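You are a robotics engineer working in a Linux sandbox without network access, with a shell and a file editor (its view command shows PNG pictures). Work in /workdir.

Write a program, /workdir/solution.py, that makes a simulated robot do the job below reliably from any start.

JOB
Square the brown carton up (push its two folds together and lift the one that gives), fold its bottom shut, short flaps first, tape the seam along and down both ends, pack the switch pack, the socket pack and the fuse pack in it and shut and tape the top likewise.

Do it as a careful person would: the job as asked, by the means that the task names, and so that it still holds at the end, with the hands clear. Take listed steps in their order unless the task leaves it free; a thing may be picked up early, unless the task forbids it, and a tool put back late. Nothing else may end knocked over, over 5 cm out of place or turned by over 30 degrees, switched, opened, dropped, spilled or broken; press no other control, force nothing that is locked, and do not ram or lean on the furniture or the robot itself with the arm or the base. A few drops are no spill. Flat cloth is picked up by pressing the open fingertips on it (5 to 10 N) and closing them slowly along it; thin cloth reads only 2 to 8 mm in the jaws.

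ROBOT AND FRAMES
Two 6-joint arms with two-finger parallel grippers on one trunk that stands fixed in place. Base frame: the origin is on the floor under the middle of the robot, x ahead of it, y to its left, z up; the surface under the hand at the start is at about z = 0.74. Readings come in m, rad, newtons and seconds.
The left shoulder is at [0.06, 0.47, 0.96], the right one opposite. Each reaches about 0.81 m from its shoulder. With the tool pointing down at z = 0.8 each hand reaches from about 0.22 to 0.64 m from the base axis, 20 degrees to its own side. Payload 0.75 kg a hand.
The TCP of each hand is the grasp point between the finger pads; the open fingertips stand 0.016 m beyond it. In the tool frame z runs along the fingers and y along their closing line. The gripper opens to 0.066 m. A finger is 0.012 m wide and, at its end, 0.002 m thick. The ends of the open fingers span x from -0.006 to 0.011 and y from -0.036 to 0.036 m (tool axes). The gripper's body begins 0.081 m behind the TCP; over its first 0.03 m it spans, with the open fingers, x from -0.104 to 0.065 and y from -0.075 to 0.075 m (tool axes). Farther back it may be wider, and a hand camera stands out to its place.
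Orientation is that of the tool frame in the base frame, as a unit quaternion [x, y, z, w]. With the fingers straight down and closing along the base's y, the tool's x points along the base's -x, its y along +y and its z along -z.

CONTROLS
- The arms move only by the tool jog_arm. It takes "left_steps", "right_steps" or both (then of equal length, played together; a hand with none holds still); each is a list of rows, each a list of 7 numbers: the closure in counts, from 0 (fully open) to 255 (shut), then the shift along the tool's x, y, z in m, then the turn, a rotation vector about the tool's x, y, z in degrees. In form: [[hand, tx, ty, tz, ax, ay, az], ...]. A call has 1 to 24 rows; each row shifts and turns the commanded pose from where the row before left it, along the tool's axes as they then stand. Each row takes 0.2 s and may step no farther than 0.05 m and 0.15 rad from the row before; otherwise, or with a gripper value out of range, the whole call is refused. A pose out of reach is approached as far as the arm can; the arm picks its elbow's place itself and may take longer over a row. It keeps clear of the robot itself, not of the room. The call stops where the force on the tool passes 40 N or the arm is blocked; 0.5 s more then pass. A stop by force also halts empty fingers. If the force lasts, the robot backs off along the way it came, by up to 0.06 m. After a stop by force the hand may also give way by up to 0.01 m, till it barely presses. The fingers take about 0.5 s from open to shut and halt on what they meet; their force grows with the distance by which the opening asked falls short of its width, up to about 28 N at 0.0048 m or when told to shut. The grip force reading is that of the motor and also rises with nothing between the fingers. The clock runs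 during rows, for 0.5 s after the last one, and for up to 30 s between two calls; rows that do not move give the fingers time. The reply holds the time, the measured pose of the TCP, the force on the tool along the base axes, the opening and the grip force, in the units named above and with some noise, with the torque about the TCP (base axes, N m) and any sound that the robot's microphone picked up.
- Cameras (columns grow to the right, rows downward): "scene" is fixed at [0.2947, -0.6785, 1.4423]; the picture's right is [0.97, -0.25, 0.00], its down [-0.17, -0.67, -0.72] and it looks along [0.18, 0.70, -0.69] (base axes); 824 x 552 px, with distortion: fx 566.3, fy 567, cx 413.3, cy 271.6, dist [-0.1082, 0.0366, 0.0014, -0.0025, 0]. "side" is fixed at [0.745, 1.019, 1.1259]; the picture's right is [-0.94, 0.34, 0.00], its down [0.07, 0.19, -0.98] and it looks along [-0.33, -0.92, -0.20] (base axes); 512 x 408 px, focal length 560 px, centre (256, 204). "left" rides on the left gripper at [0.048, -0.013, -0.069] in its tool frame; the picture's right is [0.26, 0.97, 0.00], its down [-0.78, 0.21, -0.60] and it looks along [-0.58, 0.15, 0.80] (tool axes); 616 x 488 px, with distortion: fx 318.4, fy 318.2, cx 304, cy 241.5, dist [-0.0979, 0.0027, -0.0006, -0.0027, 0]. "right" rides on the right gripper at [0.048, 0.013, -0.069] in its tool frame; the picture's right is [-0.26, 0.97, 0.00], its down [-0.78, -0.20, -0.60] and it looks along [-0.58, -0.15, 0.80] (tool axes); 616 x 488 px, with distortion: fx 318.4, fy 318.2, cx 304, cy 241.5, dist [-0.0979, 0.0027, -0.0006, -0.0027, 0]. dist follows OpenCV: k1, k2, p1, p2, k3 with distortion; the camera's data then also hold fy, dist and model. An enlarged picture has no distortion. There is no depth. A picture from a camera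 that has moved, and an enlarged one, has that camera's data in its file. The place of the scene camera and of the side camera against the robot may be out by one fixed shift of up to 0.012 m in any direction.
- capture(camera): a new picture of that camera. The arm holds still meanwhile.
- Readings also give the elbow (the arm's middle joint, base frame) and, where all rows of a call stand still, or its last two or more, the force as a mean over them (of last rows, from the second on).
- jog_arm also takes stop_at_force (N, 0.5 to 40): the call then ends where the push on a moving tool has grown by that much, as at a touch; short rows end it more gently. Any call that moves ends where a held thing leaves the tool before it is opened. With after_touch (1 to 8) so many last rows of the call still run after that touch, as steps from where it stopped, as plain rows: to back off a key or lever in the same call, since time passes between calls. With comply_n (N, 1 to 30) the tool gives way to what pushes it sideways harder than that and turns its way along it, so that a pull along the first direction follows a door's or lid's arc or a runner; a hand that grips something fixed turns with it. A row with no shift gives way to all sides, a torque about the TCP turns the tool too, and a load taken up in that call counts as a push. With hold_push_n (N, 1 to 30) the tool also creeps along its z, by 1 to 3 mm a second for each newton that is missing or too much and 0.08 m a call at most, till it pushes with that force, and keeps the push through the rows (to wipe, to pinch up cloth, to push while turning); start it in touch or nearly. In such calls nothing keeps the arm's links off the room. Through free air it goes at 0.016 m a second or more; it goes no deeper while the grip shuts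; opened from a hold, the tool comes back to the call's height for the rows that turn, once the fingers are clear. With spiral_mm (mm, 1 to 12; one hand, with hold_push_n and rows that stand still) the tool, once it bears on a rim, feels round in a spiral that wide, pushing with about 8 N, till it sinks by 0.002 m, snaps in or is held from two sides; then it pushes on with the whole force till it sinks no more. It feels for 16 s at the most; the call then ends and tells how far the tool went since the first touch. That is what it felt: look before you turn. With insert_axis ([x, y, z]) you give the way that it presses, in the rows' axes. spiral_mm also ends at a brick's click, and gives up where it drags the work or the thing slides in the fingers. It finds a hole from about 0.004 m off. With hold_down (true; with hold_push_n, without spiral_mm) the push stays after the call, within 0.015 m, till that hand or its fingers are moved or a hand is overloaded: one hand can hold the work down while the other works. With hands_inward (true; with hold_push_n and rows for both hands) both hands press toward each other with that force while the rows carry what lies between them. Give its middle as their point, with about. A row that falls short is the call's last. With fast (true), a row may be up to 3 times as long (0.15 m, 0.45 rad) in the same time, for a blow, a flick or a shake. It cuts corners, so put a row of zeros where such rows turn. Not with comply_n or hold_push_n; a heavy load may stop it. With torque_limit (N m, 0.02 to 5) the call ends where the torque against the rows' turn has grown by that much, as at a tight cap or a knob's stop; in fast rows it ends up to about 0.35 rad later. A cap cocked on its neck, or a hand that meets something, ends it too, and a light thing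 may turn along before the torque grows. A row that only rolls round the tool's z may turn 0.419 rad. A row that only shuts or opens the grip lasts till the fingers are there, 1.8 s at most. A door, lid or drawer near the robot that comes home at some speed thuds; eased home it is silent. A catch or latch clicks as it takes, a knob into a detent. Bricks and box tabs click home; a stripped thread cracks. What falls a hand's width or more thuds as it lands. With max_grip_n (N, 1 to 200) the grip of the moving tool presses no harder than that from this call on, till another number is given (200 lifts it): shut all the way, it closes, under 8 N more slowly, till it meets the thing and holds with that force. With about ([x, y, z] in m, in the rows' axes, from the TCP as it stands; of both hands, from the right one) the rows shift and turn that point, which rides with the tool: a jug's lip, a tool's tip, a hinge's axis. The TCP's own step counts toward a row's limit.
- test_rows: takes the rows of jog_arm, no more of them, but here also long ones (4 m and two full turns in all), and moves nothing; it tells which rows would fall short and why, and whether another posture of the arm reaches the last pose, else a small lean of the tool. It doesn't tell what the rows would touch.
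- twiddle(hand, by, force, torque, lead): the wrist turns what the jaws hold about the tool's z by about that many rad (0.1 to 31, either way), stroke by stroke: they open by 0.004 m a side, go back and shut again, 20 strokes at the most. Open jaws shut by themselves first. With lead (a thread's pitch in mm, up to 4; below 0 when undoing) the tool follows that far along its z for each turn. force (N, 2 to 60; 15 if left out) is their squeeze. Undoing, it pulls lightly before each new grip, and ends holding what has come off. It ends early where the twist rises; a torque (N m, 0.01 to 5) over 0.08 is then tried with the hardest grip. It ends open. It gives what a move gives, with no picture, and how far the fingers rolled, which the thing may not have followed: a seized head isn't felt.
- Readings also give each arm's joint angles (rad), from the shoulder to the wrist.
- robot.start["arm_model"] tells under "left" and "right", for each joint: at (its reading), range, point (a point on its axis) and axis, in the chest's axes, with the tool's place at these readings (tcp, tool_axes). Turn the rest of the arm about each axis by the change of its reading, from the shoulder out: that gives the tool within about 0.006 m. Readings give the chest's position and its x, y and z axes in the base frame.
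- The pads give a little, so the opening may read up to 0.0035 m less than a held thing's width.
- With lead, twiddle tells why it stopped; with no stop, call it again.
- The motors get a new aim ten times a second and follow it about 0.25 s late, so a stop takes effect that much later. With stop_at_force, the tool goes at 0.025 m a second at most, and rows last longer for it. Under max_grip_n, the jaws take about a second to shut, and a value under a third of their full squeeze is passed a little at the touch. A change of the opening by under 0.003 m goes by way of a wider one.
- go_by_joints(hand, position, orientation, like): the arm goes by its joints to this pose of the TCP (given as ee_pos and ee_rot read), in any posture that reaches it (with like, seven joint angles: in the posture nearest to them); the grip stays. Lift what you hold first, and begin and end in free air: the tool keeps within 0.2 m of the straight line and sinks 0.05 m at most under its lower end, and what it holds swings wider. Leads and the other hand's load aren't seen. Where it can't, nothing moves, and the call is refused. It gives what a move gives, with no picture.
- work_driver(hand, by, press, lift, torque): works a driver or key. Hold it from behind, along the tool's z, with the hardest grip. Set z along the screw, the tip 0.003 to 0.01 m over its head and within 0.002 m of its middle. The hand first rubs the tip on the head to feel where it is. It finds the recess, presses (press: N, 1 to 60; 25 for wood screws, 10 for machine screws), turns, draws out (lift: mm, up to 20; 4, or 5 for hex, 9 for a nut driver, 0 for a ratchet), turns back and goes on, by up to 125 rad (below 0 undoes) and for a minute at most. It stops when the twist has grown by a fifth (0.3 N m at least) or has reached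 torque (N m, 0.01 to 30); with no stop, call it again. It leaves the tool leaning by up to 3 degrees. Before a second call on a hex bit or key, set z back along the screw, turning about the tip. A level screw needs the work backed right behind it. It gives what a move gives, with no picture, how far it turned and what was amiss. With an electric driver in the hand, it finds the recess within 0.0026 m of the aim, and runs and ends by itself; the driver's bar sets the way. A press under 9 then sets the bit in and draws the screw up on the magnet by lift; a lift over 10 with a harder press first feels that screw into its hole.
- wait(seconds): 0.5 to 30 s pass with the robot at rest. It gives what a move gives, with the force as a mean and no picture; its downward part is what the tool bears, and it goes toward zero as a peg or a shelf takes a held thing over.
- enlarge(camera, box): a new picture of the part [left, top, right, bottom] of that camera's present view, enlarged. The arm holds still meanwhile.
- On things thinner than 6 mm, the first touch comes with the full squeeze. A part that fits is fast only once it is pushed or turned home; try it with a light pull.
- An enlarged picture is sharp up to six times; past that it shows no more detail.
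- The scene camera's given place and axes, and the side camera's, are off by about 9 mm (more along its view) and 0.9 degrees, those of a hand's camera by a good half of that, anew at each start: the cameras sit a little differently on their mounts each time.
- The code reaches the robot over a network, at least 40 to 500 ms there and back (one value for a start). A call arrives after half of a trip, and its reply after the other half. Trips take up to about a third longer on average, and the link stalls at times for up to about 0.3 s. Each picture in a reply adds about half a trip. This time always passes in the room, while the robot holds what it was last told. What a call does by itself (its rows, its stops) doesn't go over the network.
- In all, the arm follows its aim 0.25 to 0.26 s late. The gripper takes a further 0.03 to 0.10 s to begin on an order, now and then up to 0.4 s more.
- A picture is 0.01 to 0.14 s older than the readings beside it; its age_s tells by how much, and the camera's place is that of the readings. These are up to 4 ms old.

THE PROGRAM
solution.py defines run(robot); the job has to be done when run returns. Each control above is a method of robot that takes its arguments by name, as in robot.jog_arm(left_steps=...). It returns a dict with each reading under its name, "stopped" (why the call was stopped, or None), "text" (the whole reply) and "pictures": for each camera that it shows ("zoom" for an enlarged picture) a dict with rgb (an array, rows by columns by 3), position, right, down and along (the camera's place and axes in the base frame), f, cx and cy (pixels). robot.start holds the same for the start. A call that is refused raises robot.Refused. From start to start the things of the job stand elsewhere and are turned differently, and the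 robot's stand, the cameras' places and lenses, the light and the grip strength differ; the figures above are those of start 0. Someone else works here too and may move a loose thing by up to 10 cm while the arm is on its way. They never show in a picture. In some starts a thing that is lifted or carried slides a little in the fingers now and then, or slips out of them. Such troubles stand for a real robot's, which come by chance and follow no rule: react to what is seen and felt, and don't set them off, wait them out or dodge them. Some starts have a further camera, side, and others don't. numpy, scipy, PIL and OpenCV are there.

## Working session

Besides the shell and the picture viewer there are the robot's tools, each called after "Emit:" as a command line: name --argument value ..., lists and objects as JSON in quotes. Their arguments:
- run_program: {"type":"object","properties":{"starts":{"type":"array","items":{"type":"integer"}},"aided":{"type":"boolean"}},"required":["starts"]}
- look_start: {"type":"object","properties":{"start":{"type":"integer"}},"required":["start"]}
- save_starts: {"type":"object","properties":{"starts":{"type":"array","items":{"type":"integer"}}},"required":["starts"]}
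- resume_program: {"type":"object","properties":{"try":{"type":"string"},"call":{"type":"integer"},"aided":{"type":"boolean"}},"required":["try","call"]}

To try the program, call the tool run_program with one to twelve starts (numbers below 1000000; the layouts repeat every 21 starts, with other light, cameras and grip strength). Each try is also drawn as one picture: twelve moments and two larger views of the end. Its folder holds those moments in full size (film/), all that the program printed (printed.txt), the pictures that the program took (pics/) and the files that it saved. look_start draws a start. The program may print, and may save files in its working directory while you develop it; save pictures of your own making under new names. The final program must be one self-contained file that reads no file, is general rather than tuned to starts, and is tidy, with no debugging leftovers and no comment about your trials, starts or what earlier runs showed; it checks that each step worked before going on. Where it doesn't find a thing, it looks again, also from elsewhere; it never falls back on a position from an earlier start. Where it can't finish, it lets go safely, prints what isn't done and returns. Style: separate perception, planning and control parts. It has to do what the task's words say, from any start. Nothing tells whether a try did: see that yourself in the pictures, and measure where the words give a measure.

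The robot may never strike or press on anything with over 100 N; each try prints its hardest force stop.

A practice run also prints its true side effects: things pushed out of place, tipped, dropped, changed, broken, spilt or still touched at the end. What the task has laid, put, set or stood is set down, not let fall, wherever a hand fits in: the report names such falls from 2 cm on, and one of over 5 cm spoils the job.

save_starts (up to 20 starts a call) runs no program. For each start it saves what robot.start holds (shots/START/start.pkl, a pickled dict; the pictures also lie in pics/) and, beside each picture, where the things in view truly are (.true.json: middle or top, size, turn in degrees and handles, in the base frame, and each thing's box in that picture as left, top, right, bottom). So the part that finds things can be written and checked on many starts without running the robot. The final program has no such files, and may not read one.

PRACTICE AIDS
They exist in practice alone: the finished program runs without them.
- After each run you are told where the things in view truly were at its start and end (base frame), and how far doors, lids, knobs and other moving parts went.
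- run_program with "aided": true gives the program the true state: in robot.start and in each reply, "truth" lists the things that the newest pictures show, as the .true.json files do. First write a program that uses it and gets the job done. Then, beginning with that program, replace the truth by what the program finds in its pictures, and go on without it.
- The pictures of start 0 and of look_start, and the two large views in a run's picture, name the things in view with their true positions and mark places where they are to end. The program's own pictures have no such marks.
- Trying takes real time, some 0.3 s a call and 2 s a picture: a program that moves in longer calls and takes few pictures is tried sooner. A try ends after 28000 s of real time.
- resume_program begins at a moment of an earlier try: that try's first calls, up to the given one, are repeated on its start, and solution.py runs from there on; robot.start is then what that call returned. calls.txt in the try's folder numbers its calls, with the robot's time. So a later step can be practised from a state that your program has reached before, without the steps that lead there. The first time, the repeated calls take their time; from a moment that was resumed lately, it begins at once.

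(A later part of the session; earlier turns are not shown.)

Emit:
run_program --starts '[86,87,88,89,90,91,92,93,94,95,96,100]'

```text
start 86: the program ran to its end; ended at 1356 s after 523 calls; force stops 0; side effects: none; picture: runs/086_start86/film.png
truly, at the start (base frame, m): brown carton middle [0.447, -0.16, 0.742], turned -66.0 degrees; switch pack middle [0.461, 0.164, 0.757], turned -152.0 degrees; brown carton inside top [0.406, -0.178, 0.818], turned -66.0 degrees; socket pack middle [0.637, 0.156, 0.759], turned -32.0 degrees; fuse pack middle [0.525, 0.036, 0.757], turned 87.0 degrees; brown carton left bottom flap middle [0.355, -0.162, 0.748], turned to 0.0 degrees (shut 90.0, open 0.0); brown carton front bottom flap middle [0.366, -0.196, 0.742], turned to 0.0 degrees (shut 90.0, open 0.0); brown carton left wall middle [0.433, -0.128, 0.748], turned to 2.0 degrees (shut 90.0, open 0.0); brown carton back bottom flap middle [0.427, -0.333, 0.751], turned to 0.0 degrees (shut 90.0, open 0.0); brown carton back wall middle [0.508, -0.296, 0.751], turned to 178.0 degrees (shut 90.0, open 0.0); brown carton right bottom flap middle [0.445, -0.363, 0.744], turned to -0.0 degrees (shut 90.0, open 0.0); brown carton left top flap middle [0.51, -0.093, 0.748], turned to 0.0 degrees (shut 90.0, open 0.0); brown carton front top flap middle [0.528, -0.123, 0.742], turned to 0.0 degrees (shut 90.0, open 0.0); brown carton right wall middle [0.522, -0.329, 0.744], turned to 2.0 degrees (shut 90.0, open 0.0); brown carton back top flap middle [0.589, -0.26, 0.751], turned to 0.0 degrees (shut 90.0, open 0.0); brown carton right top flap middle [0.6, -0.294, 0.744], turned to -0.0 degrees (shut 90.0, open 0.0)
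truly, at the end (base frame, m): brown carton middle [0.479, -0.031, 0.792], turned -39.0 degrees; switch pack middle [0.471, -0.121, 0.764], turned -40.0 degrees; brown carton inside top [0.431, -0.091, 0.748], turned -39.0 degrees; socket pack middle [0.473, -0.119, 0.8], turned -40.0 degrees; fuse pack middle [0.387, -0.057, 0.764], turned 142.0 degrees; brown carton back top flap middle [0.408, -0.122, 0.843], turned to 90.0 degrees (shut 90.0, open 0.0); brown carton right top flap middle [0.489, -0.138, 0.839], turned to 89.8 degrees (shut 90.0, open 0.0); brown carton front top flap middle [0.455, -0.061, 0.843], turned to 90.1 degrees (shut 90.0, open 0.0)
truly, parts that move: brown carton left bottom flap turns from 90 (shut) to 0 (open) degrees: 0 at the start, 0 to 149 on the way, 89.7 at the end; brown carton front bottom flap turns from 90 (shut) to 0 (open) degrees: 0 at the start, -3.2 to 90.4 on the way, 90 at the end; brown carton left wall turns from 90 (shut) to 0 (open) degrees: 2 at the start, 2 to 135 on the way, 89.1 at the end; brown carton back bottom flap turns from 90 (shut) to 0 (open) degrees: 0 at the start, -3.1 to 90.4 on the way, 90 at the end; brown carton back wall turns from 90 (shut) to 0 (open) degrees: 178 at the start, 45 to 178 on the way, 90.9 at the end; brown carton right bottom flap turns from 90 (shut) to 0 (open) degrees: -0 at the start, -0 to 151.3 on the way, 89.7 at the end; brown carton left top flap turns from 90 (shut) to 0 (open) degrees: 0 at the start, -102 to 96.3 on the way, 89.8 at the end; brown carton front top flap turns from 90 (shut) to 0 (open) degrees: 0 at the start, -32.5 to 90.3 on the way, 90.1 at the end

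start 87: the program ran to its end; ended at 1095 s after 509 calls; force stops 0; side effects: none; picture: runs/086_start87/film.png
truly, at the start (base frame, m): brown carton middle [0.441, -0.016, 0.742], turned -81.0 degrees; switch pack middle [0.394, 0.199, 0.757], turned -23.0 degrees; brown carton inside top [0.397, -0.023, 0.818], turned -81.0 degrees; socket pack middle [0.609, 0.167, 0.759], turned -26.0 degrees; fuse pack middle [0.633, -0.07, 0.757], turned 108.0 degrees; brown carton back bottom flap middle [0.376, -0.178, 0.751], turned to 0.0 degrees (shut 90.0, open 0.0); brown carton right bottom flap middle [0.386, -0.212, 0.744], turned to -0.0 degrees (shut 90.0, open 0.0); brown carton front bottom flap middle [0.353, -0.03, 0.742], turned to 0.0 degrees (shut 90.0, open 0.0); brown carton back wall middle [0.464, -0.164, 0.751], turned to 178.0 degrees (shut 90.0, open 0.0); brown carton left bottom flap middle [0.352, 0.006, 0.748], turned to 0.0 degrees (shut 90.0, open 0.0); brown carton right wall middle [0.47, -0.199, 0.744], turned to 2.0 degrees (shut 90.0, open 0.0); brown carton left wall middle [0.436, 0.019, 0.748], turned to 2.0 degrees (shut 90.0, open 0.0); brown carton left top flap middle [0.52, 0.032, 0.748], turned to 0.0 degrees (shut 90.0, open 0.0); brown carton back top flap middle [0.552, -0.151, 0.751], turned to 0.0 degrees (shut 90.0, open 0.0); brown carton right top flap middle [0.553, -0.186, 0.744], turned to -0.0 degrees (shut 90.0, open 0.0); brown carton front top flap middle [0.529, -0.002, 0.742], turned to 0.0 degrees (shut 90.0, open 0.0)
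truly, at the end (base frame, m): brown carton middle [0.429, -0.024, 0.792], turned -39.0 degrees; switch pack middle [0.419, -0.112, 0.764], turned -39.0 degrees; brown carton inside top [0.381, -0.084, 0.748], turned -39.0 degrees; socket pack middle [0.418, -0.114, 0.8], turned -38.0 degrees; fuse pack middle [0.335, -0.049, 0.764], turned 141.0 degrees; red tape gun middle [0.45, -0.379, 0.769], turned -4.0 degrees
truly, parts that move: brown carton back bottom flap turns from 90 (shut) to 0 (open) degrees: 0 at the start, -0.1 to 90.4 on the way, 90 at the end; brown carton right bottom flap turns from 90 (shut) to 0 (open) degrees: -0 at the start, -0 to 150.6 on the way, 89.7 at the end; brown carton front bottom flap turns from 90 (shut) to 0 (open) degrees: 0 at the start, 0 to 90.4 on the way, 90 at the end; brown carton back wall turns from 90 (shut) to 0 (open) degrees: 178 at the start, 45.3 to 178 on the way, 90.9 at the end; brown carton left bottom flap turns from 90 (shut) to 0 (open) degrees: 0 at the start, 0 to 150.5 on the way, 89.7 at the end; brown carton right wall turns from 90 (shut) to 0 (open) degrees: 2 at the start, 2 to 134.7 on the way, 89.1 at the end; brown carton left wall turns from 90 (shut) to 0 (open) degrees: 2 at the start, 2 to 134.7 on the way, 89.1 at the end; brown carton left top flap turns from 90 (shut) to 0 (open) degrees: 0 at the start, -101.6 to 97.7 on the way, 89.9 at the end

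start 88: the program ran to its end; ended at 1314 s after 518 calls; force stops 0; side effects: none; picture: runs/086_start88/film.png
truly, at the start (base frame, m): brown carton middle [0.404, -0.041, 0.742], turned -73.0 degrees; switch pack middle [0.311, 0.188, 0.757], turned -50.0 degrees; brown carton inside top [0.361, -0.054, 0.818], turned -73.0 degrees; socket pack middle [0.485, 0.178, 0.759], turned 89.0 degrees; fuse pack middle [0.597, 0.167, 0.757], turned 28.0 degrees; brown carton left bottom flap middle [0.312, -0.032, 0.748], turned to 0.0 degrees (shut 90.0, open 0.0); brown carton front bottom flap middle [0.319, -0.067, 0.742], turned to 0.0 degrees (shut 90.0, open 0.0); brown carton left wall middle [0.394, -0.008, 0.748], turned to 2.0 degrees (shut 90.0, open 0.0); brown carton back bottom flap middle [0.363, -0.21, 0.751], turned to 0.0 degrees (shut 90.0, open 0.0); brown carton right bottom flap middle [0.376, -0.243, 0.744], turned to -0.0 degrees (shut 90.0, open 0.0); brown carton back wall middle [0.447, -0.184, 0.751], turned to 178.0 degrees (shut 90.0, open 0.0); brown carton left top flap middle [0.475, 0.017, 0.748], turned to 0.0 degrees (shut 90.0, open 0.0); brown carton right wall middle [0.458, -0.218, 0.744], turned to 2.0 degrees (shut 90.0, open 0.0); brown carton front top flap middle [0.489, -0.015, 0.742], turned to 0.0 degrees (shut 90.0, open 0.0); brown carton back top flap middle [0.532, -0.159, 0.751], turned to 0.0 degrees (shut 90.0, open 0.0); brown carton right top flap middle [0.539, -0.193, 0.744], turned to -0.0 degrees (shut 90.0, open 0.0)
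truly, at the end (base frame, m): brown carton middle [0.429, -0.028, 0.792], turned -39.0 degrees; switch pack middle [0.418, -0.116, 0.764], turned -40.0 degrees; brown carton inside top [0.381, -0.088, 0.748], turned -39.0 degrees; socket pack middle [0.418, -0.119, 0.8], turned 141.0 degrees; fuse pack middle [0.333, -0.049, 0.764], turned -40.0 degrees
truly, parts that move: brown carton left bottom flap turns from 90 (shut) to 0 (open) degrees: 0 at the start, 0 to 150 on the way, 89.7 at the end; brown carton front bottom flap turns from 90 (shut) to 0 (open) degrees: 0 at the start, -1.5 to 90.3 on the way, 90 at the end; brown carton left wall turns from 90 (shut) to 0 (open) degrees: 2 at the start, 2 to 135 on the way, 90.2 at the end; brown carton back bottom flap turns from 90 (shut) to 0 (open) degrees: 0 at the start, -1.5 to 90.3 on the way, 90 at the end; brown carton right bottom flap turns from 90 (shut) to 0 (open) degrees: -0 at the start, -0 to 150.2 on the way, 89.7 at the end; brown carton back wall turns from 90 (shut) to 0 (open) degrees: 178 at the start, 45 to 178 on the way, 89.8 at the end; brown carton left top flap turns from 90 (shut) to 0 (open) degrees: 0 at the start, -102.7 to 99.8 on the way, 89.7 at the end; brown carton right wall turns from 90 (shut) to 0 (open) degrees: 2 at the start, 2 to 135 on the way, 90.2 at the end

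start 89: the program ran to its end; ended at 1164 s after 512 calls; force stops 0; side effects: none; picture: runs/086_start89/film.png
truly, at the start (base frame, m): brown carton middle [0.375, -0.03, 0.742], turned -90.0 degrees; switch pack middle [0.316, 0.207, 0.757], turned -83.0 degrees; brown carton inside top [0.33, -0.03, 0.818], turned -90.0 degrees; socket pack middle [0.467, 0.208, 0.759], turned 126.0 degrees; fuse pack middle [0.605, 0.085, 0.757], turned 81.0 degrees; brown carton back bottom flap middle [0.286, -0.18, 0.751], turned to 0.0 degrees (shut 90.0, open 0.0); brown carton back wall middle [0.375, -0.18, 0.751], turned to 178.0 degrees (shut 90.0, open 0.0); brown carton right bottom flap middle [0.29, -0.215, 0.744], turned to -0.0 degrees (shut 90.0, open 0.0); brown carton right wall middle [0.375, -0.215, 0.744], turned to 2.0 degrees (shut 90.0, open 0.0); brown carton front bottom flap middle [0.286, -0.03, 0.742], turned to 0.0 degrees (shut 90.0, open 0.0); brown carton back top flap middle [0.464, -0.18, 0.751], turned to 0.0 degrees (shut 90.0, open 0.0); brown carton left bottom flap middle [0.29, 0.005, 0.748], turned to 0.0 degrees (shut 90.0, open 0.0); brown carton left wall middle [0.375, 0.005, 0.748], turned to 2.0 degrees (shut 90.0, open 0.0); brown carton right top flap middle [0.46, -0.215, 0.744], turned to -0.0 degrees (shut 90.0, open 0.0); brown carton front top flap middle [0.464, -0.03, 0.742], turned to 0.0 degrees (shut 90.0, open 0.0); brown carton left top flap middle [0.46, 0.005, 0.748], turned to 0.0 degrees (shut 90.0, open 0.0)
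truly, at the end (base frame, m): brown carton middle [0.428, -0.027, 0.792], turned -39.0 degrees; switch pack middle [0.415, -0.115, 0.764], turned -39.0 degrees; brown carton inside top [0.38, -0.086, 0.748], turned -39.0 degrees; socket pack middle [0.416, -0.117, 0.8], turned 141.0 degrees; fuse pack middle [0.335, -0.049, 0.764], turned -40.0 degrees
truly, parts that move: brown carton back bottom flap turns from 90 (shut) to 0 (open) degrees: 0 at the start, 0 to 90.3 on the way, 90 at the end; brown carton back wall turns from 90 (shut) to 0 (open) degrees: 178 at the start, 45 to 178 on the way, 90.4 at the end; brown carton right bottom flap turns from 90 (shut) to 0 (open) degrees: -0 at the start, -0 to 150.4 on the way, 89.7 at the end; brown carton right wall turns from 90 (shut) to 0 (open) degrees: 2 at the start, 2 to 135 on the way, 89.6 at the end; brown carton front bottom flap turns from 90 (shut) to 0 (open) degrees: 0 at the start, 0 to 90.3 on the way, 90 at the end; brown carton back top flap turns from 90 (shut) to 0 (open) degrees: 0 at the start, -31.8 to 90.3 on the way, 90 at the end; brown carton left bottom flap turns from 90 (shut) to 0 (open) degrees: 0 at the start, 0 to 150.3 on the way, 89.7 at the end; brown carton left wall turns from 90 (shut) to 0 (open) degrees: 2 at the start, 2 to 135 on the way, 89.6 at the end

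start 90: the program ran to its end; ended at 1126 s after 516 calls; force stops 0; side effects: none; picture: runs/086_start90/film.png
truly, at the start (base frame, m): brown carton middle [0.482, 0.026, 0.742], turned -111.0 degrees; switch pack middle [0.36, 0.249, 0.757], turned 145.0 degrees; brown carton inside top [0.441, 0.042, 0.818], turned -111.0 degrees; socket pack middle [0.512, 0.232, 0.759], turned -3.0 degrees; fuse pack middle [0.684, 0.21, 0.757], turned -39.0 degrees; brown carton back bottom flap middle [0.346, -0.083, 0.751], turned to 0.0 degrees (shut 90.0, open 0.0); brown carton right bottom flap middle [0.337, -0.117, 0.744], turned to -0.0 degrees (shut 90.0, open 0.0); brown carton left bottom flap middle [0.415, 0.089, 0.748], turned to 0.0 degrees (shut 90.0, open 0.0); brown carton back wall middle [0.429, -0.114, 0.751], turned to 178.0 degrees (shut 90.0, open 0.0); brown carton right wall middle [0.417, -0.148, 0.744], turned to 2.0 degrees (shut 90.0, open 0.0); brown carton front bottom flap middle [0.399, 0.057, 0.742], turned to 0.0 degrees (shut 90.0, open 0.0); brown carton left wall middle [0.495, 0.059, 0.748], turned to 2.0 degrees (shut 90.0, open 0.0); brown carton back top flap middle [0.512, -0.146, 0.751], turned to 0.0 degrees (shut 90.0, open 0.0); brown carton right top flap middle [0.496, -0.177, 0.744], turned to -0.0 degrees (shut 90.0, open 0.0); brown carton front top flap middle [0.565, -0.006, 0.742], turned to 0.0 degrees (shut 90.0, open 0.0); brown carton left top flap middle [0.574, 0.029, 0.748], turned to 0.0 degrees (shut 90.0, open 0.0)
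truly, at the end (base frame, m): brown carton middle [0.431, -0.029, 0.792], turned -40.0 degrees; switch pack middle [0.419, -0.119, 0.764], turned 139.0 degrees; brown carton inside top [0.382, -0.088, 0.748], turned -40.0 degrees; socket pack middle [0.419, -0.12, 0.8], turned -40.0 degrees; fuse pack middle [0.337, -0.052, 0.764], turned -39.0 degrees
truly, parts that move: brown carton back bottom flap turns from 90 (shut) to 0 (open) degrees: 0 at the start, -1 to 90.3 on the way, 90 at the end; brown carton right bottom flap turns from 90 (shut) to 0 (open) degrees: -0 at the start, -0 to 150.5 on the way, 89.7 at the end; brown carton left bottom flap turns from 90 (shut) to 0 (open) degrees: 0 at the start, 0 to 149.5 on the way, 89.7 at the end; brown carton back wall turns from 90 (shut) to 0 (open) degrees: 178 at the start, 45 to 178 on the way, 91.4 at the end; brown carton right wall turns from 90 (shut) to 0 (open) degrees: 2 at the start, 2 to 135 on the way, 88.6 at the end; brown carton front bottom flap turns from 90 (shut) to 0 (open) degrees: 0 at the start, -0.8 to 90.3 on the way, 90 at the end; brown carton left wall turns from 90 (shut) to 0 (open) degrees: 2 at the start, 2 to 135 on the way, 88.6 at the end; brown carton back top flap turns from 90 (shut) to 0 (open) degrees: 0 at the start, -30.6 to 90.3 on the way, 90.1 at the end

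start 91: the program ran to its end; ended at 1144 s after 500 calls; force stops 0; side effects: none; picture: runs/086_start91/film.png
truly, at the start (base frame, m): brown carton middle [0.371, -0.064, 0.742], turned -77.0 degrees; switch pack middle [0.32, 0.227, 0.757], turned -6.0 degrees; brown carton inside top [0.328, -0.074, 0.818], turned -77.0 degrees; socket pack middle [0.502, 0.205, 0.759], turned -76.0 degrees; fuse pack middle [0.667, 0.234, 0.757], turned 73.0 degrees; brown carton back wall middle [0.406, -0.21, 0.751], turned to 178.0 degrees (shut 90.0, open 0.0); brown carton back bottom flap middle [0.32, -0.23, 0.751], turned to 0.0 degrees (shut 90.0, open 0.0); brown carton right wall middle [0.414, -0.244, 0.744], turned to 2.0 degrees (shut 90.0, open 0.0); brown carton back top flap middle [0.493, -0.189, 0.751], turned to 0.0 degrees (shut 90.0, open 0.0); brown carton right bottom flap middle [0.332, -0.263, 0.744], turned to -0.0 degrees (shut 90.0, open 0.0); brown carton left wall middle [0.363, -0.03, 0.748], turned to 2.0 degrees (shut 90.0, open 0.0); brown carton front bottom flap middle [0.285, -0.084, 0.742], turned to 0.0 degrees (shut 90.0, open 0.0); brown carton right top flap middle [0.497, -0.224, 0.744], turned to -0.0 degrees (shut 90.0, open 0.0); brown carton front top flap middle [0.458, -0.043, 0.742], turned to 0.0 degrees (shut 90.0, open 0.0); brown carton left bottom flap middle [0.281, -0.049, 0.748], turned to 0.0 degrees (shut 90.0, open 0.0); brown carton left top flap middle [0.446, -0.01, 0.748], turned to 0.0 degrees (shut 90.0, open 0.0)
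truly, at the end (base frame, m): brown carton middle [0.434, -0.032, 0.792], turned -39.0 degrees; switch pack middle [0.421, -0.121, 0.764], turned -40.0 degrees; brown carton inside top [0.385, -0.092, 0.748], turned -39.0 degrees; socket pack middle [0.421, -0.121, 0.8], turned -41.0 degrees; fuse pack middle [0.336, -0.054, 0.764], turned -40.0 degrees
truly, parts that move: brown carton back wall turns from 90 (shut) to 0 (open) degrees: 178 at the start, 45 to 178 on the way, 89.2 at the end; brown carton back bottom flap turns from 90 (shut) to 0 (open) degrees: 0 at the start, -1.2 to 90.3 on the way, 90 at the end; brown carton right wall turns from 90 (shut) to 0 (open) degrees: 2 at the start, 2 to 135 on the way, 90.8 at the end; brown carton back top flap turns from 90 (shut) to 0 (open) degrees: 0 at the start, -30.7 to 90.3 on the way, 90.1 at the end; brown carton right bottom flap turns from 90 (shut) to 0 (open) degrees: -0 at the start, -0 to 148.8 on the way, 89.7 at the end; brown carton left wall turns from 90 (shut) to 0 (open) degrees: 2 at the start, 2 to 135 on the way, 90.8 at the end; brown carton front bottom flap turns from 90 (shut) to 0 (open) degrees: 0 at the start, -0.8 to 90.3 on the way, 90 at the end; brown carton right top flap turns from 90 (shut) to 0 (open) degrees: -0 at the start, -102.3 to 104.3 on the way, 89.9 at the end

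start 92: the program ran to its end; ended at 1142 s after 514 calls; force stops 0; side effects: none; picture: runs/086_start92/film.png
truly, at the start (base frame, m): brown carton middle [0.392, -0.045, 0.742], turned -90.0 degrees; switch pack middle [0.325, 0.151, 0.757], turned -132.0 degrees; brown carton inside top [0.348, -0.045, 0.818], turned -90.0 degrees; socket pack middle [0.5, 0.174, 0.759], turned 172.0 degrees; fuse pack middle [0.576, 0.073, 0.757], turned 143.0 degrees; brown carton front bottom flap middle [0.304, -0.045, 0.742], turned to 0.0 degrees (shut 90.0, open 0.0); brown carton left bottom flap middle [0.307, -0.01, 0.748], turned to 0.0 degrees (shut 90.0, open 0.0); brown carton left wall middle [0.392, -0.01, 0.748], turned to 2.0 degrees (shut 90.0, open 0.0); brown carton back bottom flap middle [0.303, -0.195, 0.751], turned to 0.0 degrees (shut 90.0, open 0.0); brown carton back wall middle [0.392, -0.195, 0.751], turned to 178.0 degrees (shut 90.0, open 0.0); brown carton left top flap middle [0.477, -0.01, 0.748], turned to 0.0 degrees (shut 90.0, open 0.0); brown carton front top flap middle [0.481, -0.045, 0.742], turned to 0.0 degrees (shut 90.0, open 0.0); brown carton right bottom flap middle [0.307, -0.23, 0.744], turned to -0.0 degrees (shut 90.0, open 0.0); brown carton right wall middle [0.392, -0.23, 0.744], turned to 2.0 degrees (shut 90.0, open 0.0); brown carton back top flap middle [0.481, -0.195, 0.751], turned to 0.0 degrees (shut 90.0, open 0.0); brown carton right top flap middle [0.477, -0.23, 0.744], turned to -0.0 degrees (shut 90.0, open 0.0)
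truly, at the end (base frame, m): brown carton middle [0.429, -0.034, 0.792], turned -40.0 degrees; switch pack middle [0.416, -0.123, 0.764], turned -40.0 degrees; brown carton inside top [0.38, -0.093, 0.748], turned -40.0 degrees; socket pack middle [0.418, -0.121, 0.8], turned 140.0 degrees; fuse pack middle [0.332, -0.055, 0.764], turned 139.0 degrees
truly, parts that move: brown carton front bottom flap turns from 90 (shut) to 0 (open) degrees: 0 at the start, -1.2 to 90.3 on the way, 90 at the end; brown carton left bottom flap turns from 90 (shut) to 0 (open) degrees: 0 at the start, 0 to 149.5 on the way, 89.7 at the end; brown carton left wall turns from 90 (shut) to 0 (open) degrees: 2 at the start, 2 to 135 on the way, 88.9 at the end; brown carton back bottom flap turns from 90 (shut) to 0 (open) degrees: 0 at the start, -1.5 to 90.3 on the way, 90 at the end; brown carton back wall turns from 90 (shut) to 0 (open) degrees: 178 at the start, 45 to 178 on the way, 91.1 at the end; brown carton left top flap turns from 90 (shut) to 0 (open) degrees: 0 at the start, -102.1 to 96.6 on the way, 89.8 at the end; brown carton front top flap turns from 90 (shut) to 0 (open) degrees: 0 at the start, -31 to 90.3 on the way, 90.2 at the end; brown carton right bottom flap turns from 90 (shut) to 0 (open) degrees: -0 at the start, -0 to 150.1 on the way, 89.7 at the end

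start 93: the program ran to its end; ended at 1242 s after 517 calls; force stops 0; side effects: none; picture: runs/086_start93/film.png
truly, at the start (base frame, m): brown carton middle [0.409, -0.151, 0.742], turned -84.0 degrees; switch pack middle [0.349, 0.055, 0.757], turned 62.0 degrees; brown carton inside top [0.365, -0.155, 0.818], turned -84.0 degrees; socket pack middle [0.497, 0.069, 0.759], turned 126.0 degrees; fuse pack middle [0.611, -0.133, 0.757], turned 96.0 degrees; brown carton back bottom flap middle [0.336, -0.309, 0.751], turned to 0.0 degrees (shut 90.0, open 0.0); brown carton front bottom flap middle [0.321, -0.16, 0.742], turned to 0.0 degrees (shut 90.0, open 0.0); brown carton back wall middle [0.425, -0.3, 0.751], turned to 178.0 degrees (shut 90.0, open 0.0); brown carton left bottom flap middle [0.321, -0.124, 0.748], turned to 0.0 degrees (shut 90.0, open 0.0); brown carton left wall middle [0.406, -0.116, 0.748], turned to 2.0 degrees (shut 90.0, open 0.0); brown carton right bottom flap middle [0.344, -0.343, 0.744], turned to -0.0 degrees (shut 90.0, open 0.0); brown carton right wall middle [0.428, -0.335, 0.744], turned to 2.0 degrees (shut 90.0, open 0.0); brown carton back top flap middle [0.513, -0.291, 0.751], turned to 0.0 degrees (shut 90.0, open 0.0); brown carton front top flap middle [0.498, -0.142, 0.742], turned to 0.0 degrees (shut 90.0, open 0.0); brown carton left top flap middle [0.49, -0.107, 0.748], turned to 0.0 degrees (shut 90.0, open 0.0); brown carton right top flap middle [0.513, -0.326, 0.744], turned to -0.0 degrees (shut 90.0, open 0.0)
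truly, at the end (base frame, m): brown carton middle [0.433, -0.034, 0.792], turned -40.0 degrees; switch pack middle [0.421, -0.122, 0.764], turned 140.0 degrees; brown carton inside top [0.383, -0.092, 0.748], turned -40.0 degrees; socket pack middle [0.42, -0.123, 0.8], turned 140.0 degrees; fuse pack middle [0.332, -0.061, 0.764], turned 140.0 degrees
truly, parts that move: brown carton back bottom flap turns from 90 (shut) to 0 (open) degrees: 0 at the start, -1.6 to 90.3 on the way, 90 at the end; brown carton front bottom flap turns from 90 (shut) to 0 (open) degrees: 0 at the start, -1.4 to 90.3 on the way, 90 at the end; brown carton back wall turns from 90 (shut) to 0 (open) degrees: 178 at the start, 45 to 178 on the way, 91.1 at the end; brown carton left bottom flap turns from 90 (shut) to 0 (open) degrees: 0 at the start, 0 to 150.1 on the way, 89.7 at the end; brown carton left wall turns from 90 (shut) to 0 (open) degrees: 2 at the start, 2 to 135 on the way, 88.9 at the end; brown carton right bottom flap turns from 90 (shut) to 0 (open) degrees: -0 at the start, -0 to 149.7 on the way, 89.7 at the end; brown carton right wall turns from 90 (shut) to 0 (open) degrees: 2 at the start, 2 to 135 on the way, 88.9 at the end; brown carton back top flap turns from 90 (shut) to 0 (open) degrees: 0 at the start, -31.6 to 90.3 on the way, 90 at the end

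start 94: the program ran to its end; ended at 1519 s after 587 calls; force stops 0; side effects: none; picture: runs/086_start94/film.png
truly, at the start (base frame, m): brown carton middle [0.418, -0.162, 0.742], turned -107.0 degrees; switch pack middle [0.312, 0.076, 0.757], turned -93.0 degrees; brown carton inside top [0.375, -0.148, 0.818], turned -107.0 degrees; socket pack middle [0.423, 0.084, 0.759], turned 76.0 degrees; fuse pack middle [0.536, 0.096, 0.757], turned -155.0 degrees; brown carton back wall middle [0.373, -0.305, 0.751], turned to 178.0 degrees (shut 90.0, open 0.0); brown carton back bottom flap middle [0.288, -0.278, 0.751], turned to 0.0 degrees (shut 90.0, open 0.0); brown carton front bottom flap middle [0.333, -0.135, 0.742], turned to 0.0 degrees (shut 90.0, open 0.0); brown carton left wall middle [0.428, -0.128, 0.748], turned to 2.0 degrees (shut 90.0, open 0.0); brown carton left bottom flap middle [0.347, -0.103, 0.748], turned to 0.0 degrees (shut 90.0, open 0.0); brown carton right wall middle [0.362, -0.339, 0.744], turned to 2.0 degrees (shut 90.0, open 0.0); brown carton right bottom flap middle [0.281, -0.313, 0.744], turned to -0.0 degrees (shut 90.0, open 0.0); brown carton back top flap middle [0.458, -0.332, 0.751], turned to 0.0 degrees (shut 90.0, open 0.0); brown carton front top flap middle [0.503, -0.189, 0.742], turned to 0.0 degrees (shut 90.0, open 0.0); brown carton left top flap middle [0.509, -0.154, 0.748], turned to 0.0 degrees (shut 90.0, open 0.0); brown carton right top flap middle [0.443, -0.364, 0.744], turned to -0.0 degrees (shut 90.0, open 0.0)
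truly, at the end (base frame, m): brown carton middle [0.433, -0.027, 0.792], turned -40.0 degrees; switch pack middle [0.421, -0.115, 0.764], turned -40.0 degrees; brown carton inside top [0.383, -0.085, 0.748], turned -40.0 degrees; socket pack middle [0.42, -0.118, 0.8], turned 140.0 degrees; fuse pack middle [0.336, -0.044, 0.764], turned -41.0 degrees
truly, parts that move: brown carton back wall turns from 90 (shut) to 0 (open) degrees: 178 at the start, 45 to 178 on the way, 91.6 at the end; brown carton back bottom flap turns from 90 (shut) to 0 (open) degrees: 0 at the start, -1.5 to 90.3 on the way, 90 at the end; brown carton front bottom flap turns from 90 (shut) to 0 (open) degrees: 0 at the start, -1.5 to 90.3 on the way, 90 at the end; brown carton left wall turns from 90 (shut) to 0 (open) degrees: 2 at the start, 2 to 135 on the way, 88.4 at the end; brown carton left bottom flap turns from 90 (shut) to 0 (open) degrees: 0 at the start, 0 to 149.5 on the way, 89.7 at the end; brown carton right wall turns from 90 (shut) to 0 (open) degrees: 2 at the start, 2 to 135 on the way, 88.4 at the end; brown carton right bottom flap turns from 90 (shut) to 0 (open) degrees: -0 at the start, -0 to 148.9 on the way, 89.7 at the end; brown carton back top flap turns from 90 (shut) to 0 (open) degrees: 0 at the start, -32 to 90.3 on the way, 90 at the end

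start 95: the program ran to its end; ended at 281 s after 116 calls; force stops 0; side effects: none; picture: runs/086_start95/film.png
truly, at the start (base frame, m): brown carton middle [0.431, -0.031, 0.742], turned -110.0 degrees; switch pack middle [0.415, 0.174, 0.757], turned -99.0 degrees; brown carton inside top [0.389, -0.016, 0.818], turned -110.0 degrees; socket pack middle [0.676, 0.199, 0.759], turned 5.0 degrees; fuse pack middle [0.656, 0.091, 0.757], turned -177.0 degrees; brown carton back bottom flap middle [0.297, -0.143, 0.751], turned to 0.0 degrees (shut 90.0, open 0.0); brown carton back wall middle [0.381, -0.172, 0.751], turned to 178.0 degrees (shut 90.0, open 0.0); brown carton front bottom flap middle [0.348, -0.001, 0.742], turned to 0.0 degrees (shut 90.0, open 0.0); brown carton right bottom flap middle [0.289, -0.177, 0.744], turned to -0.0 degrees (shut 90.0, open 0.0); brown carton left bottom flap middle [0.363, 0.03, 0.748], turned to 0.0 degrees (shut 90.0, open 0.0); brown carton right wall middle [0.369, -0.206, 0.744], turned to 2.0 degrees (shut 90.0, open 0.0); brown carton left wall middle [0.443, 0.002, 0.748], turned to 2.0 degrees (shut 90.0, open 0.0); brown carton back top flap middle [0.464, -0.202, 0.751], turned to 0.0 degrees (shut 90.0, open 0.0); brown carton right top flap middle [0.449, -0.234, 0.744], turned to -0.0 degrees (shut 90.0, open 0.0); brown carton front top flap middle [0.515, -0.061, 0.742], turned to 0.0 degrees (shut 90.0, open 0.0); brown carton left top flap middle [0.523, -0.027, 0.748], turned to 0.0 degrees (shut 90.0, open 0.0)
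truly, at the end (base frame, m): brown carton middle [0.456, -0.005, 0.742], turned -87.0 degrees; switch pack middle [0.521, 0.243, 0.757], turned 180.0 degrees; brown carton inside top [0.412, -0.008, 0.818], turned -87.0 degrees; socket pack middle [0.676, 0.199, 0.759], turned 5.0 degrees; fuse pack middle [0.64, 0.115, 0.757], turned -178.0 degrees; brown carton back wall middle [0.456, 0.001, 0.895], turned to 87.5 degrees (shut 90.0, open 0.0); brown carton back bottom flap middle [0.367, -0.004, 0.895], turned to 0.0 degrees (shut 90.0, open 0.0); brown carton right wall middle [0.462, -0.114, 0.819], turned to 92.5 degrees (shut 90.0, open 0.0); brown carton right bottom flap middle [0.378, -0.119, 0.819], turned to -0.0 degrees (shut 90.0, open 0.0)
truly, parts that move: brown carton back bottom flap turns from 90 (shut) to 0 (open) degrees: 0 at the start, 0 to 0 on the way, 0 at the end; brown carton back wall turns from 90 (shut) to 0 (open) degrees: 178 at the start, 45 to 178 on the way, 87.5 at the end; brown carton front bottom flap turns from 90 (shut) to 0 (open) degrees: 0 at the start, 0 to 0.1 on the way, 0.1 at the end; brown carton right bottom flap turns from 90 (shut) to 0 (open) degrees: -0 at the start, -0 to -0 on the way, -0 at the end; brown carton left bottom flap turns from 90 (shut) to 0 (open) degrees: 0 at the start, 0 to 0 on the way, 0 at the end; brown carton right wall turns from 90 (shut) to 0 (open) degrees: 2 at the start, 2 to 135 on the way, 92.5 at the end; brown carton left wall turns from 90 (shut) to 0 (open) degrees: 2 at the start, 2 to 135 on the way, 92.5 at the end; brown carton back top flap turns from 90 (shut) to 0 (open) degrees: 0 at the start, 0 to 0 on the way, 0 at the end
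Stopped: the hands cannot carry the carton. Not done: stand the carton bottom up; fold the bottom shut; tape the bottom; stand the carton on its bottom; open the top flaps wide; pack the switch pack; pack the socket pack; pack the fuse pack; fold the top shut; tape the top.

start 96: the program ran to its end; ended at 1214 s after 509 calls; force stops 0; side effects: none; picture: runs/086_start96/film.png
truly, at the start (base frame, m): brown carton middle [0.345, 0.039, 0.742], turned -90.0 degrees; switch pack middle [0.257, 0.225, 0.757], turned 121.0 degrees; brown carton inside top [0.3, 0.039, 0.818], turned -90.0 degrees; socket pack middle [0.49, 0.264, 0.759], turned -150.0 degrees; fuse pack middle [0.582, 0.066, 0.757], turned 154.0 degrees; brown carton back wall middle [0.344, -0.111, 0.751], turned to 178.0 degrees (shut 90.0, open 0.0); brown carton back top flap middle [0.433, -0.111, 0.751], turned to 0.0 degrees (shut 90.0, open 0.0); brown carton back bottom flap middle [0.255, -0.111, 0.751], turned to 0.0 degrees (shut 90.0, open 0.0); brown carton right wall middle [0.344, -0.146, 0.744], turned to 2.0 degrees (shut 90.0, open 0.0); brown carton left wall middle [0.345, 0.074, 0.748], turned to 2.0 degrees (shut 90.0, open 0.0); brown carton right top flap middle [0.429, -0.146, 0.744], turned to -0.0 degrees (shut 90.0, open 0.0); brown carton front top flap middle [0.433, 0.039, 0.742], turned to 0.0 degrees (shut 90.0, open 0.0); brown carton right bottom flap middle [0.259, -0.146, 0.744], turned to -0.0 degrees (shut 90.0, open 0.0); brown carton front bottom flap middle [0.256, 0.039, 0.742], turned to 0.0 degrees (shut 90.0, open 0.0); brown carton left top flap middle [0.43, 0.074, 0.748], turned to 0.0 degrees (shut 90.0, open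 0.0); brown carton left bottom flap middle [0.26, 0.074, 0.748], turned to 0.0 degrees (shut 90.0, open 0.0)
truly, at the end (base frame, m): brown carton middle [0.432, -0.026, 0.792], turned -39.0 degrees; switch pack middle [0.422, -0.116, 0.764], turned 140.0 degrees; brown carton inside top [0.383, -0.086, 0.748], turned -39.0 degrees; socket pack middle [0.421, -0.117, 0.8], turned 140.0 degrees; fuse pack middle [0.338, -0.05, 0.764], turned 141.0 degrees
truly, parts that move: brown carton back wall turns from 90 (shut) to 0 (open) degrees: 178 at the start, 45 to 178 on the way, 90.2 at the end; brown carton back top flap turns from 90 (shut) to 0 (open) degrees: 0 at the start, -32.6 to 90.3 on the way, 90.1 at the end; brown carton back bottom flap turns from 90 (shut) to 0 (open) degrees: 0 at the start, -0.2 to 90.3 on the way, 90 at the end; brown carton right wall turns from 90 (shut) to 0 (open) degrees: 2 at the start, 2 to 135 on the way, 89.8 at the end; brown carton left wall turns from 90 (shut) to 0 (open) degrees: 2 at the start, 2 to 135 on the way, 89.8 at the end; brown carton right top flap turns from 90 (shut) to 0 (open) degrees: -0 at the start, -100.9 to 104.3 on the way, 89.9 at the end; brown carton front top flap turns from 90 (shut) to 0 (open) degrees: 0 at the start, -30.6 to 90.3 on the way, 90.2 at the end; brown carton right bottom flap turns from 90 (shut) to 0 (open) degrees: -0 at the start, -0 to 147.7 on the way, 89.7 at the end

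start 100: the program ran to its end; ended at 1291 s after 570 calls; force stops 0; side effects: none; picture: runs/086_start100/film.png
truly, at the start (base frame, m): brown carton middle [0.307, -0.133, 0.742], turned -85.0 degrees; switch pack middle [0.241, 0.068, 0.757], turned 128.0 degrees; brown carton inside top [0.262, -0.137, 0.818], turned -85.0 degrees; socket pack middle [0.392, 0.076, 0.759], turned -18.0 degrees; fuse pack middle [0.602, -0.17, 0.757], turned 92.0 degrees; brown carton back wall middle [0.32, -0.283, 0.751], turned to 178.0 degrees (shut 90.0, open 0.0); brown carton back top flap middle [0.408, -0.275, 0.751], turned to 0.0 degrees (shut 90.0, open 0.0); brown carton right wall middle [0.323, -0.318, 0.744], turned to 2.0 degrees (shut 90.0, open 0.0); brown carton right top flap middle [0.408, -0.31, 0.744], turned to -0.0 degrees (shut 90.0, open 0.0); brown carton back bottom flap middle [0.231, -0.291, 0.751], turned to 0.0 degrees (shut 90.0, open 0.0); brown carton right bottom flap middle [0.238, -0.325, 0.744], turned to -0.0 degrees (shut 90.0, open 0.0); brown carton left top flap middle [0.388, -0.091, 0.748], turned to 0.0 degrees (shut 90.0, open 0.0); red tape gun middle [0.443, -0.465, 0.769], turned 16.0 degrees; brown carton left wall middle [0.303, -0.098, 0.748], turned to 2.0 degrees (shut 90.0, open 0.0); brown carton front top flap middle [0.395, -0.125, 0.742], turned to 0.0 degrees (shut 90.0, open 0.0); brown carton front bottom flap middle [0.218, -0.141, 0.742], turned to 0.0 degrees (shut 90.0, open 0.0)
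truly, at the end (base frame, m): brown carton middle [0.431, -0.024, 0.792], turned -39.0 degrees; switch pack middle [0.421, -0.114, 0.764], turned 142.0 degrees; brown carton inside top [0.383, -0.084, 0.748], turned -39.0 degrees; socket pack middle [0.422, -0.115, 0.8], turned -39.0 degrees; fuse pack middle [0.339, -0.048, 0.764], turned -39.0 degrees; brown carton right top flap middle [0.441, -0.132, 0.839], turned to 89.9 degrees (shut 90.0, open 0.0); brown carton back top flap middle [0.361, -0.116, 0.843], turned to 89.9 degrees (shut 90.0, open 0.0)
truly, parts that move: brown carton back wall turns from 90 (shut) to 0 (open) degrees: 178 at the start, 45 to 178 on the way, 91 at the end; brown carton back top flap turns from 90 (shut) to 0 (open) degrees: 0 at the start, -33.8 to 90.3 on the way, 89.9 at the end; brown carton right wall turns from 90 (shut) to 0 (open) degrees: 2 at the start, 2 to 135 on the way, 89 at the end; brown carton right top flap turns from 90 (shut) to 0 (open) degrees: -0 at the start, -102.9 to 104.3 on the way, 89.9 at the end; brown carton back bottom flap turns from 90 (shut) to 0 (open) degrees: 0 at the start, -1.6 to 90.3 on the way, 90 at the end; brown carton right bottom flap turns from 90 (shut) to 0 (open) degrees: -0 at the start, -0 to 150.3 on the way, 89.7 at the end; brown carton left top flap turns from 90 (shut) to 0 (open) degrees: 0 at the start, -104.2 to 98.8 on the way, 89.9 at the end; brown carton left wall turns from 90 (shut) to 0 (open) degrees: 2 at the start, 2 to 135 on the way, 89 at the end
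```

```bash
cd /workdir; grep -n "def squaring_place" -B12 -A32 src/p5_moves.py; grep -n "def turning_plans" -A42 src/p5_moves.py; for r in 084_start74 081_start53; do grep "see carton" runs/$r/log.txt | head -3; done
```

```text
85-    ground = flat.ground()
86-    lane = block("lane", (-LANE, -0.022, -1), (LANE, 0.022, 1))
87-    return [ground.grown(0.012), lane.placed(ground.centre, ground.axes)]
88-
89-
90-def strongest_squeeze(places, shoulder):
91-    """How hard the arms can push along a carton's length at each place (x, y, yaw) and not count as blocked."""
92-    across = axis_turns(2, np.radians(places[..., 2]))[..., :2, 1]
93-    levers = [np.abs(((places[..., :2] - shoulder[:2] * (1, side)) * across).sum(-1)) for side in (1, -1)]
94-    return 9.7 / np.maximum(*levers)
95-
96-
97:def squaring_place(scene, shoulder):
98-    """The place for the flat carton that leaves room at both folds and needs the least to be moved.
99-
100-    If the carton is moved at all, it is to end with some room to spare. A pack that lies
101-    out of the left shoulder's reach has to be able to pass behind it.
102-    """
103-    farthest = 0.46 if all(stretch(pack.centre, shoulder) < 0.03 for pack in scene.packs.values()) else 0.385
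104-    flat, fixed, options = scene.carton, scene.gun.boxes() + scene.fixtures + [PLATFORM], []
105-    shifts = np.array([[dx, dy, 0] for dx, dy in itertools.product(np.linspace(-0.14, 0.14, 29), repeat=2)])
106-    for yaw in {flat.yaw, -80, -88, -96}:
107-        turned = replace(flat, yaw=yaw)
108-        places = vec(flat.x, flat.y, yaw) + shifts
109-        rim = laid(outline(flat.ground().half), places)
110-        lane = laid(outline((LANE, 0.015)), places)
111-        moved = np.linalg.norm(shifts, axis=1) + abs(yaw - flat.yaw) / 1000
112-        spare = 0.01 * (moved > 1e-6)
113-        faults = np.array([0.006 - gap(rim, fixed), 0.012 - gap(lane, fixed), 0.19 - rim[..., 0].min(-1),
114-                           -0.05 - scene.on_table(rim).min(-1), places[:, 0] - farthest, -0.235 - places[:, 1],
115-                           (24 - strongest_squeeze(places, shoulder)) / 100])
116-        cost = 30 * np.maximum(faults + spare, 0).sum(0) + moved + 6 * spare
117-        for pack in scene.packs.values():
118-            points = laid(outline(np.array(pack.size) / 2), vec(pack.x, pack.y, pack.yaw)) - shifts[:, None]
119-            cost += 0.07 * (gap(points, squaring_zone(turned)) < spare)
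120-        options.append((cost.min(), *places[cost.argmin()]))
121-    _, x, y, yaw = min(options)
122-    return replace(flat, x=x, y=y, yaw=yaw)
123-
124-
125-def pack_places(scene, pack, zone, work, shoulder):
126-    """Places to which a pack can slide, with how bad each is: in the zone, or awkward to pack from.
127-
128-    The first one is where it lies now.
129-    """
215:def turning_plans(arm, carton, goal, roll):
216-    """Three fingertips clamp the end walls, lift the carton, roll it and set it down.
217-
218-    The right hand is open and rolls; the left one is shut and serves as a pivot.
219-    Stages: above, beside, touching, carrying, setting down, letting go, away.
220-    """
221-    spot = 0.01 * (Y if carton.lying else -Z if roll else 0 * Z)
222-    level, sheared = turn(Z, -carton.yaw) @ carton.axes, 0 if carton.lying or roll else carton.corner - 90
223-    high, bearing = vec(goal.x - 0.005, goal.y + 0.005, 0.95), -70
224-    lift = 0.035 if roll or min(carton.lower) < 70 else 0.01
225-    if arm.hand == "left":
226-        inward, twists, tilts = X, (0, 180, 25, 155, 205, 335), itertools.product((30, 42), (30, 42))
227-    else:
228-        inward, twists = -X, [k + twist for k in (0, 180) for twist in (0, -25, 25, -50, 50)]
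229-        tilts = itertools.product((-42, -28, 28, 42), (-45, -37, -30, 30, 37, 45))
230-    plans = []
231-    for (first, last), twist in itertools.product(tilts, twists):
232-        def pose(centre, yaw, rolled, skew, tilt, apart=HALF_LENGTH + BOARD / 2):
233-            axes = turn(Z, yaw) @ turn(X, rolled) @ level
234-            tool = (turn(Z, yaw) if arm.hand == "left" else axes) @ turn(X, twist) @ frame(inward, Y)
235-            normal, way = tool[:, 2], -np.sign(np.cross(tool[:, 1], tool[:, 2])[2]) if arm.hand == "left" else 1
236-            tool = tool @ turn(Y, way * tilt)
237-            point = centre + axes @ spot - apart * normal
238-            point = point - TIP_WIDTH / 2 * np.clip(3 * tool[:, 0] @ normal, -1, 1) * tool[:, 0]
239-            tool = turn(Z, skew) @ tool
240-            return point, arm.within_reach(point, tool) if apart > 0.12 or arm.hand == "left" else tool
241-
242-        start, end = (carton.centre, carton.yaw, 0, sheared), (goal.centre, goal.yaw, roll, 0)
243-        carry = [pose(carton.centre + lift * Z, *start[1:], first)]
244-        for share in np.linspace(0, 1, abs(roll) // 30 + 1) if roll else ():
245-            tilt = 30 if arm.hand == "left" else (first + share * (last - first)) / 2
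246-            carry.append(pose(high, bearing, roll * share, 0, tilt))
247-        plans.append(Plan([[pose(carton.centre + 0.12 * Z, *start[1:], first, 0.145)], [pose(*start, first, 0.131)],
248-                           [pose(*start, first)], carry + [pose(goal.centre + (lift + 0.005) * Z, *end[1:], last)],
249-                           [pose(goal.centre - 0.002 * Z, *end[1:], last)], [pose(*end, last, 0.128)],
250-                           [pose(goal.centre + 0.03 * Z, *end[1:], last, 0.129),
251-                            pose(goal.centre + 0.13 * Z, *end[1:], last, 0.148)]],
252-                          (abs(wrap(twist, 180)) + abs(first) + abs(last)) / 200 + 0.5 * (abs(last) == 45)))
253-    return plans
254-
255-
256-def flap_plans(arm, carton, long, goal):
257-    """Shut fingers swing two facing flaps to the goal angle, pushing against each other.
71 see carton n2 q[0.97] 1s (448 5) -86.7 c2 (0 0 0 0)
94 see carton n2 q[0.8] 1s (453 3) -86.8 c82 (0 0 0 0)
108 see carton n2 q[0.78] 1s (451 -85) -37.5 c87 (0 0 0 0)
71 see carton n2 q[0.82] 1s (376 -103) -98.0 c2 (0 0 0 0)
96 see carton n2 q[0.87] 1s (375 -99) -98.1 c91 (0 0 0 0)
111 see carton n2 q[0.76] 1s (377 -88) -36.6 c87 (0 0 0 0)
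```

```bash
cd /workdir; python3 - <<'P'
from PIL import Image, ImageDraw
import glob
runs=[r for r in sorted(glob.glob('runs/086_*'),key=lambda r:int(r.split('start')[1])) if not r.endswith('95')]
W,H=250,198
S=Image.new('RGB',(W*6,H*4))
for i,r in enumerate(runs):
    ps=sorted(glob.glob(r+'/pics/*.png'),key=lambda p:int(p.split('/')[-1].split('_')[0]))
    for j,h in enumerate(('left','right')):
        p=[x for x in ps if h in x][-1]
        im=Image.open(p).convert('RGB').crop((108,20,508,337)).resize((W,H)); ImageDraw.Draw(im).text((3,3),r.split('_')[1]+' '+h,fill='yellow')
        S.paste(im,((2*(i%3)+j)*W,(i//3)*H))
S.save('/tmp/ends086.png')
P
```

```text
(no output)
```

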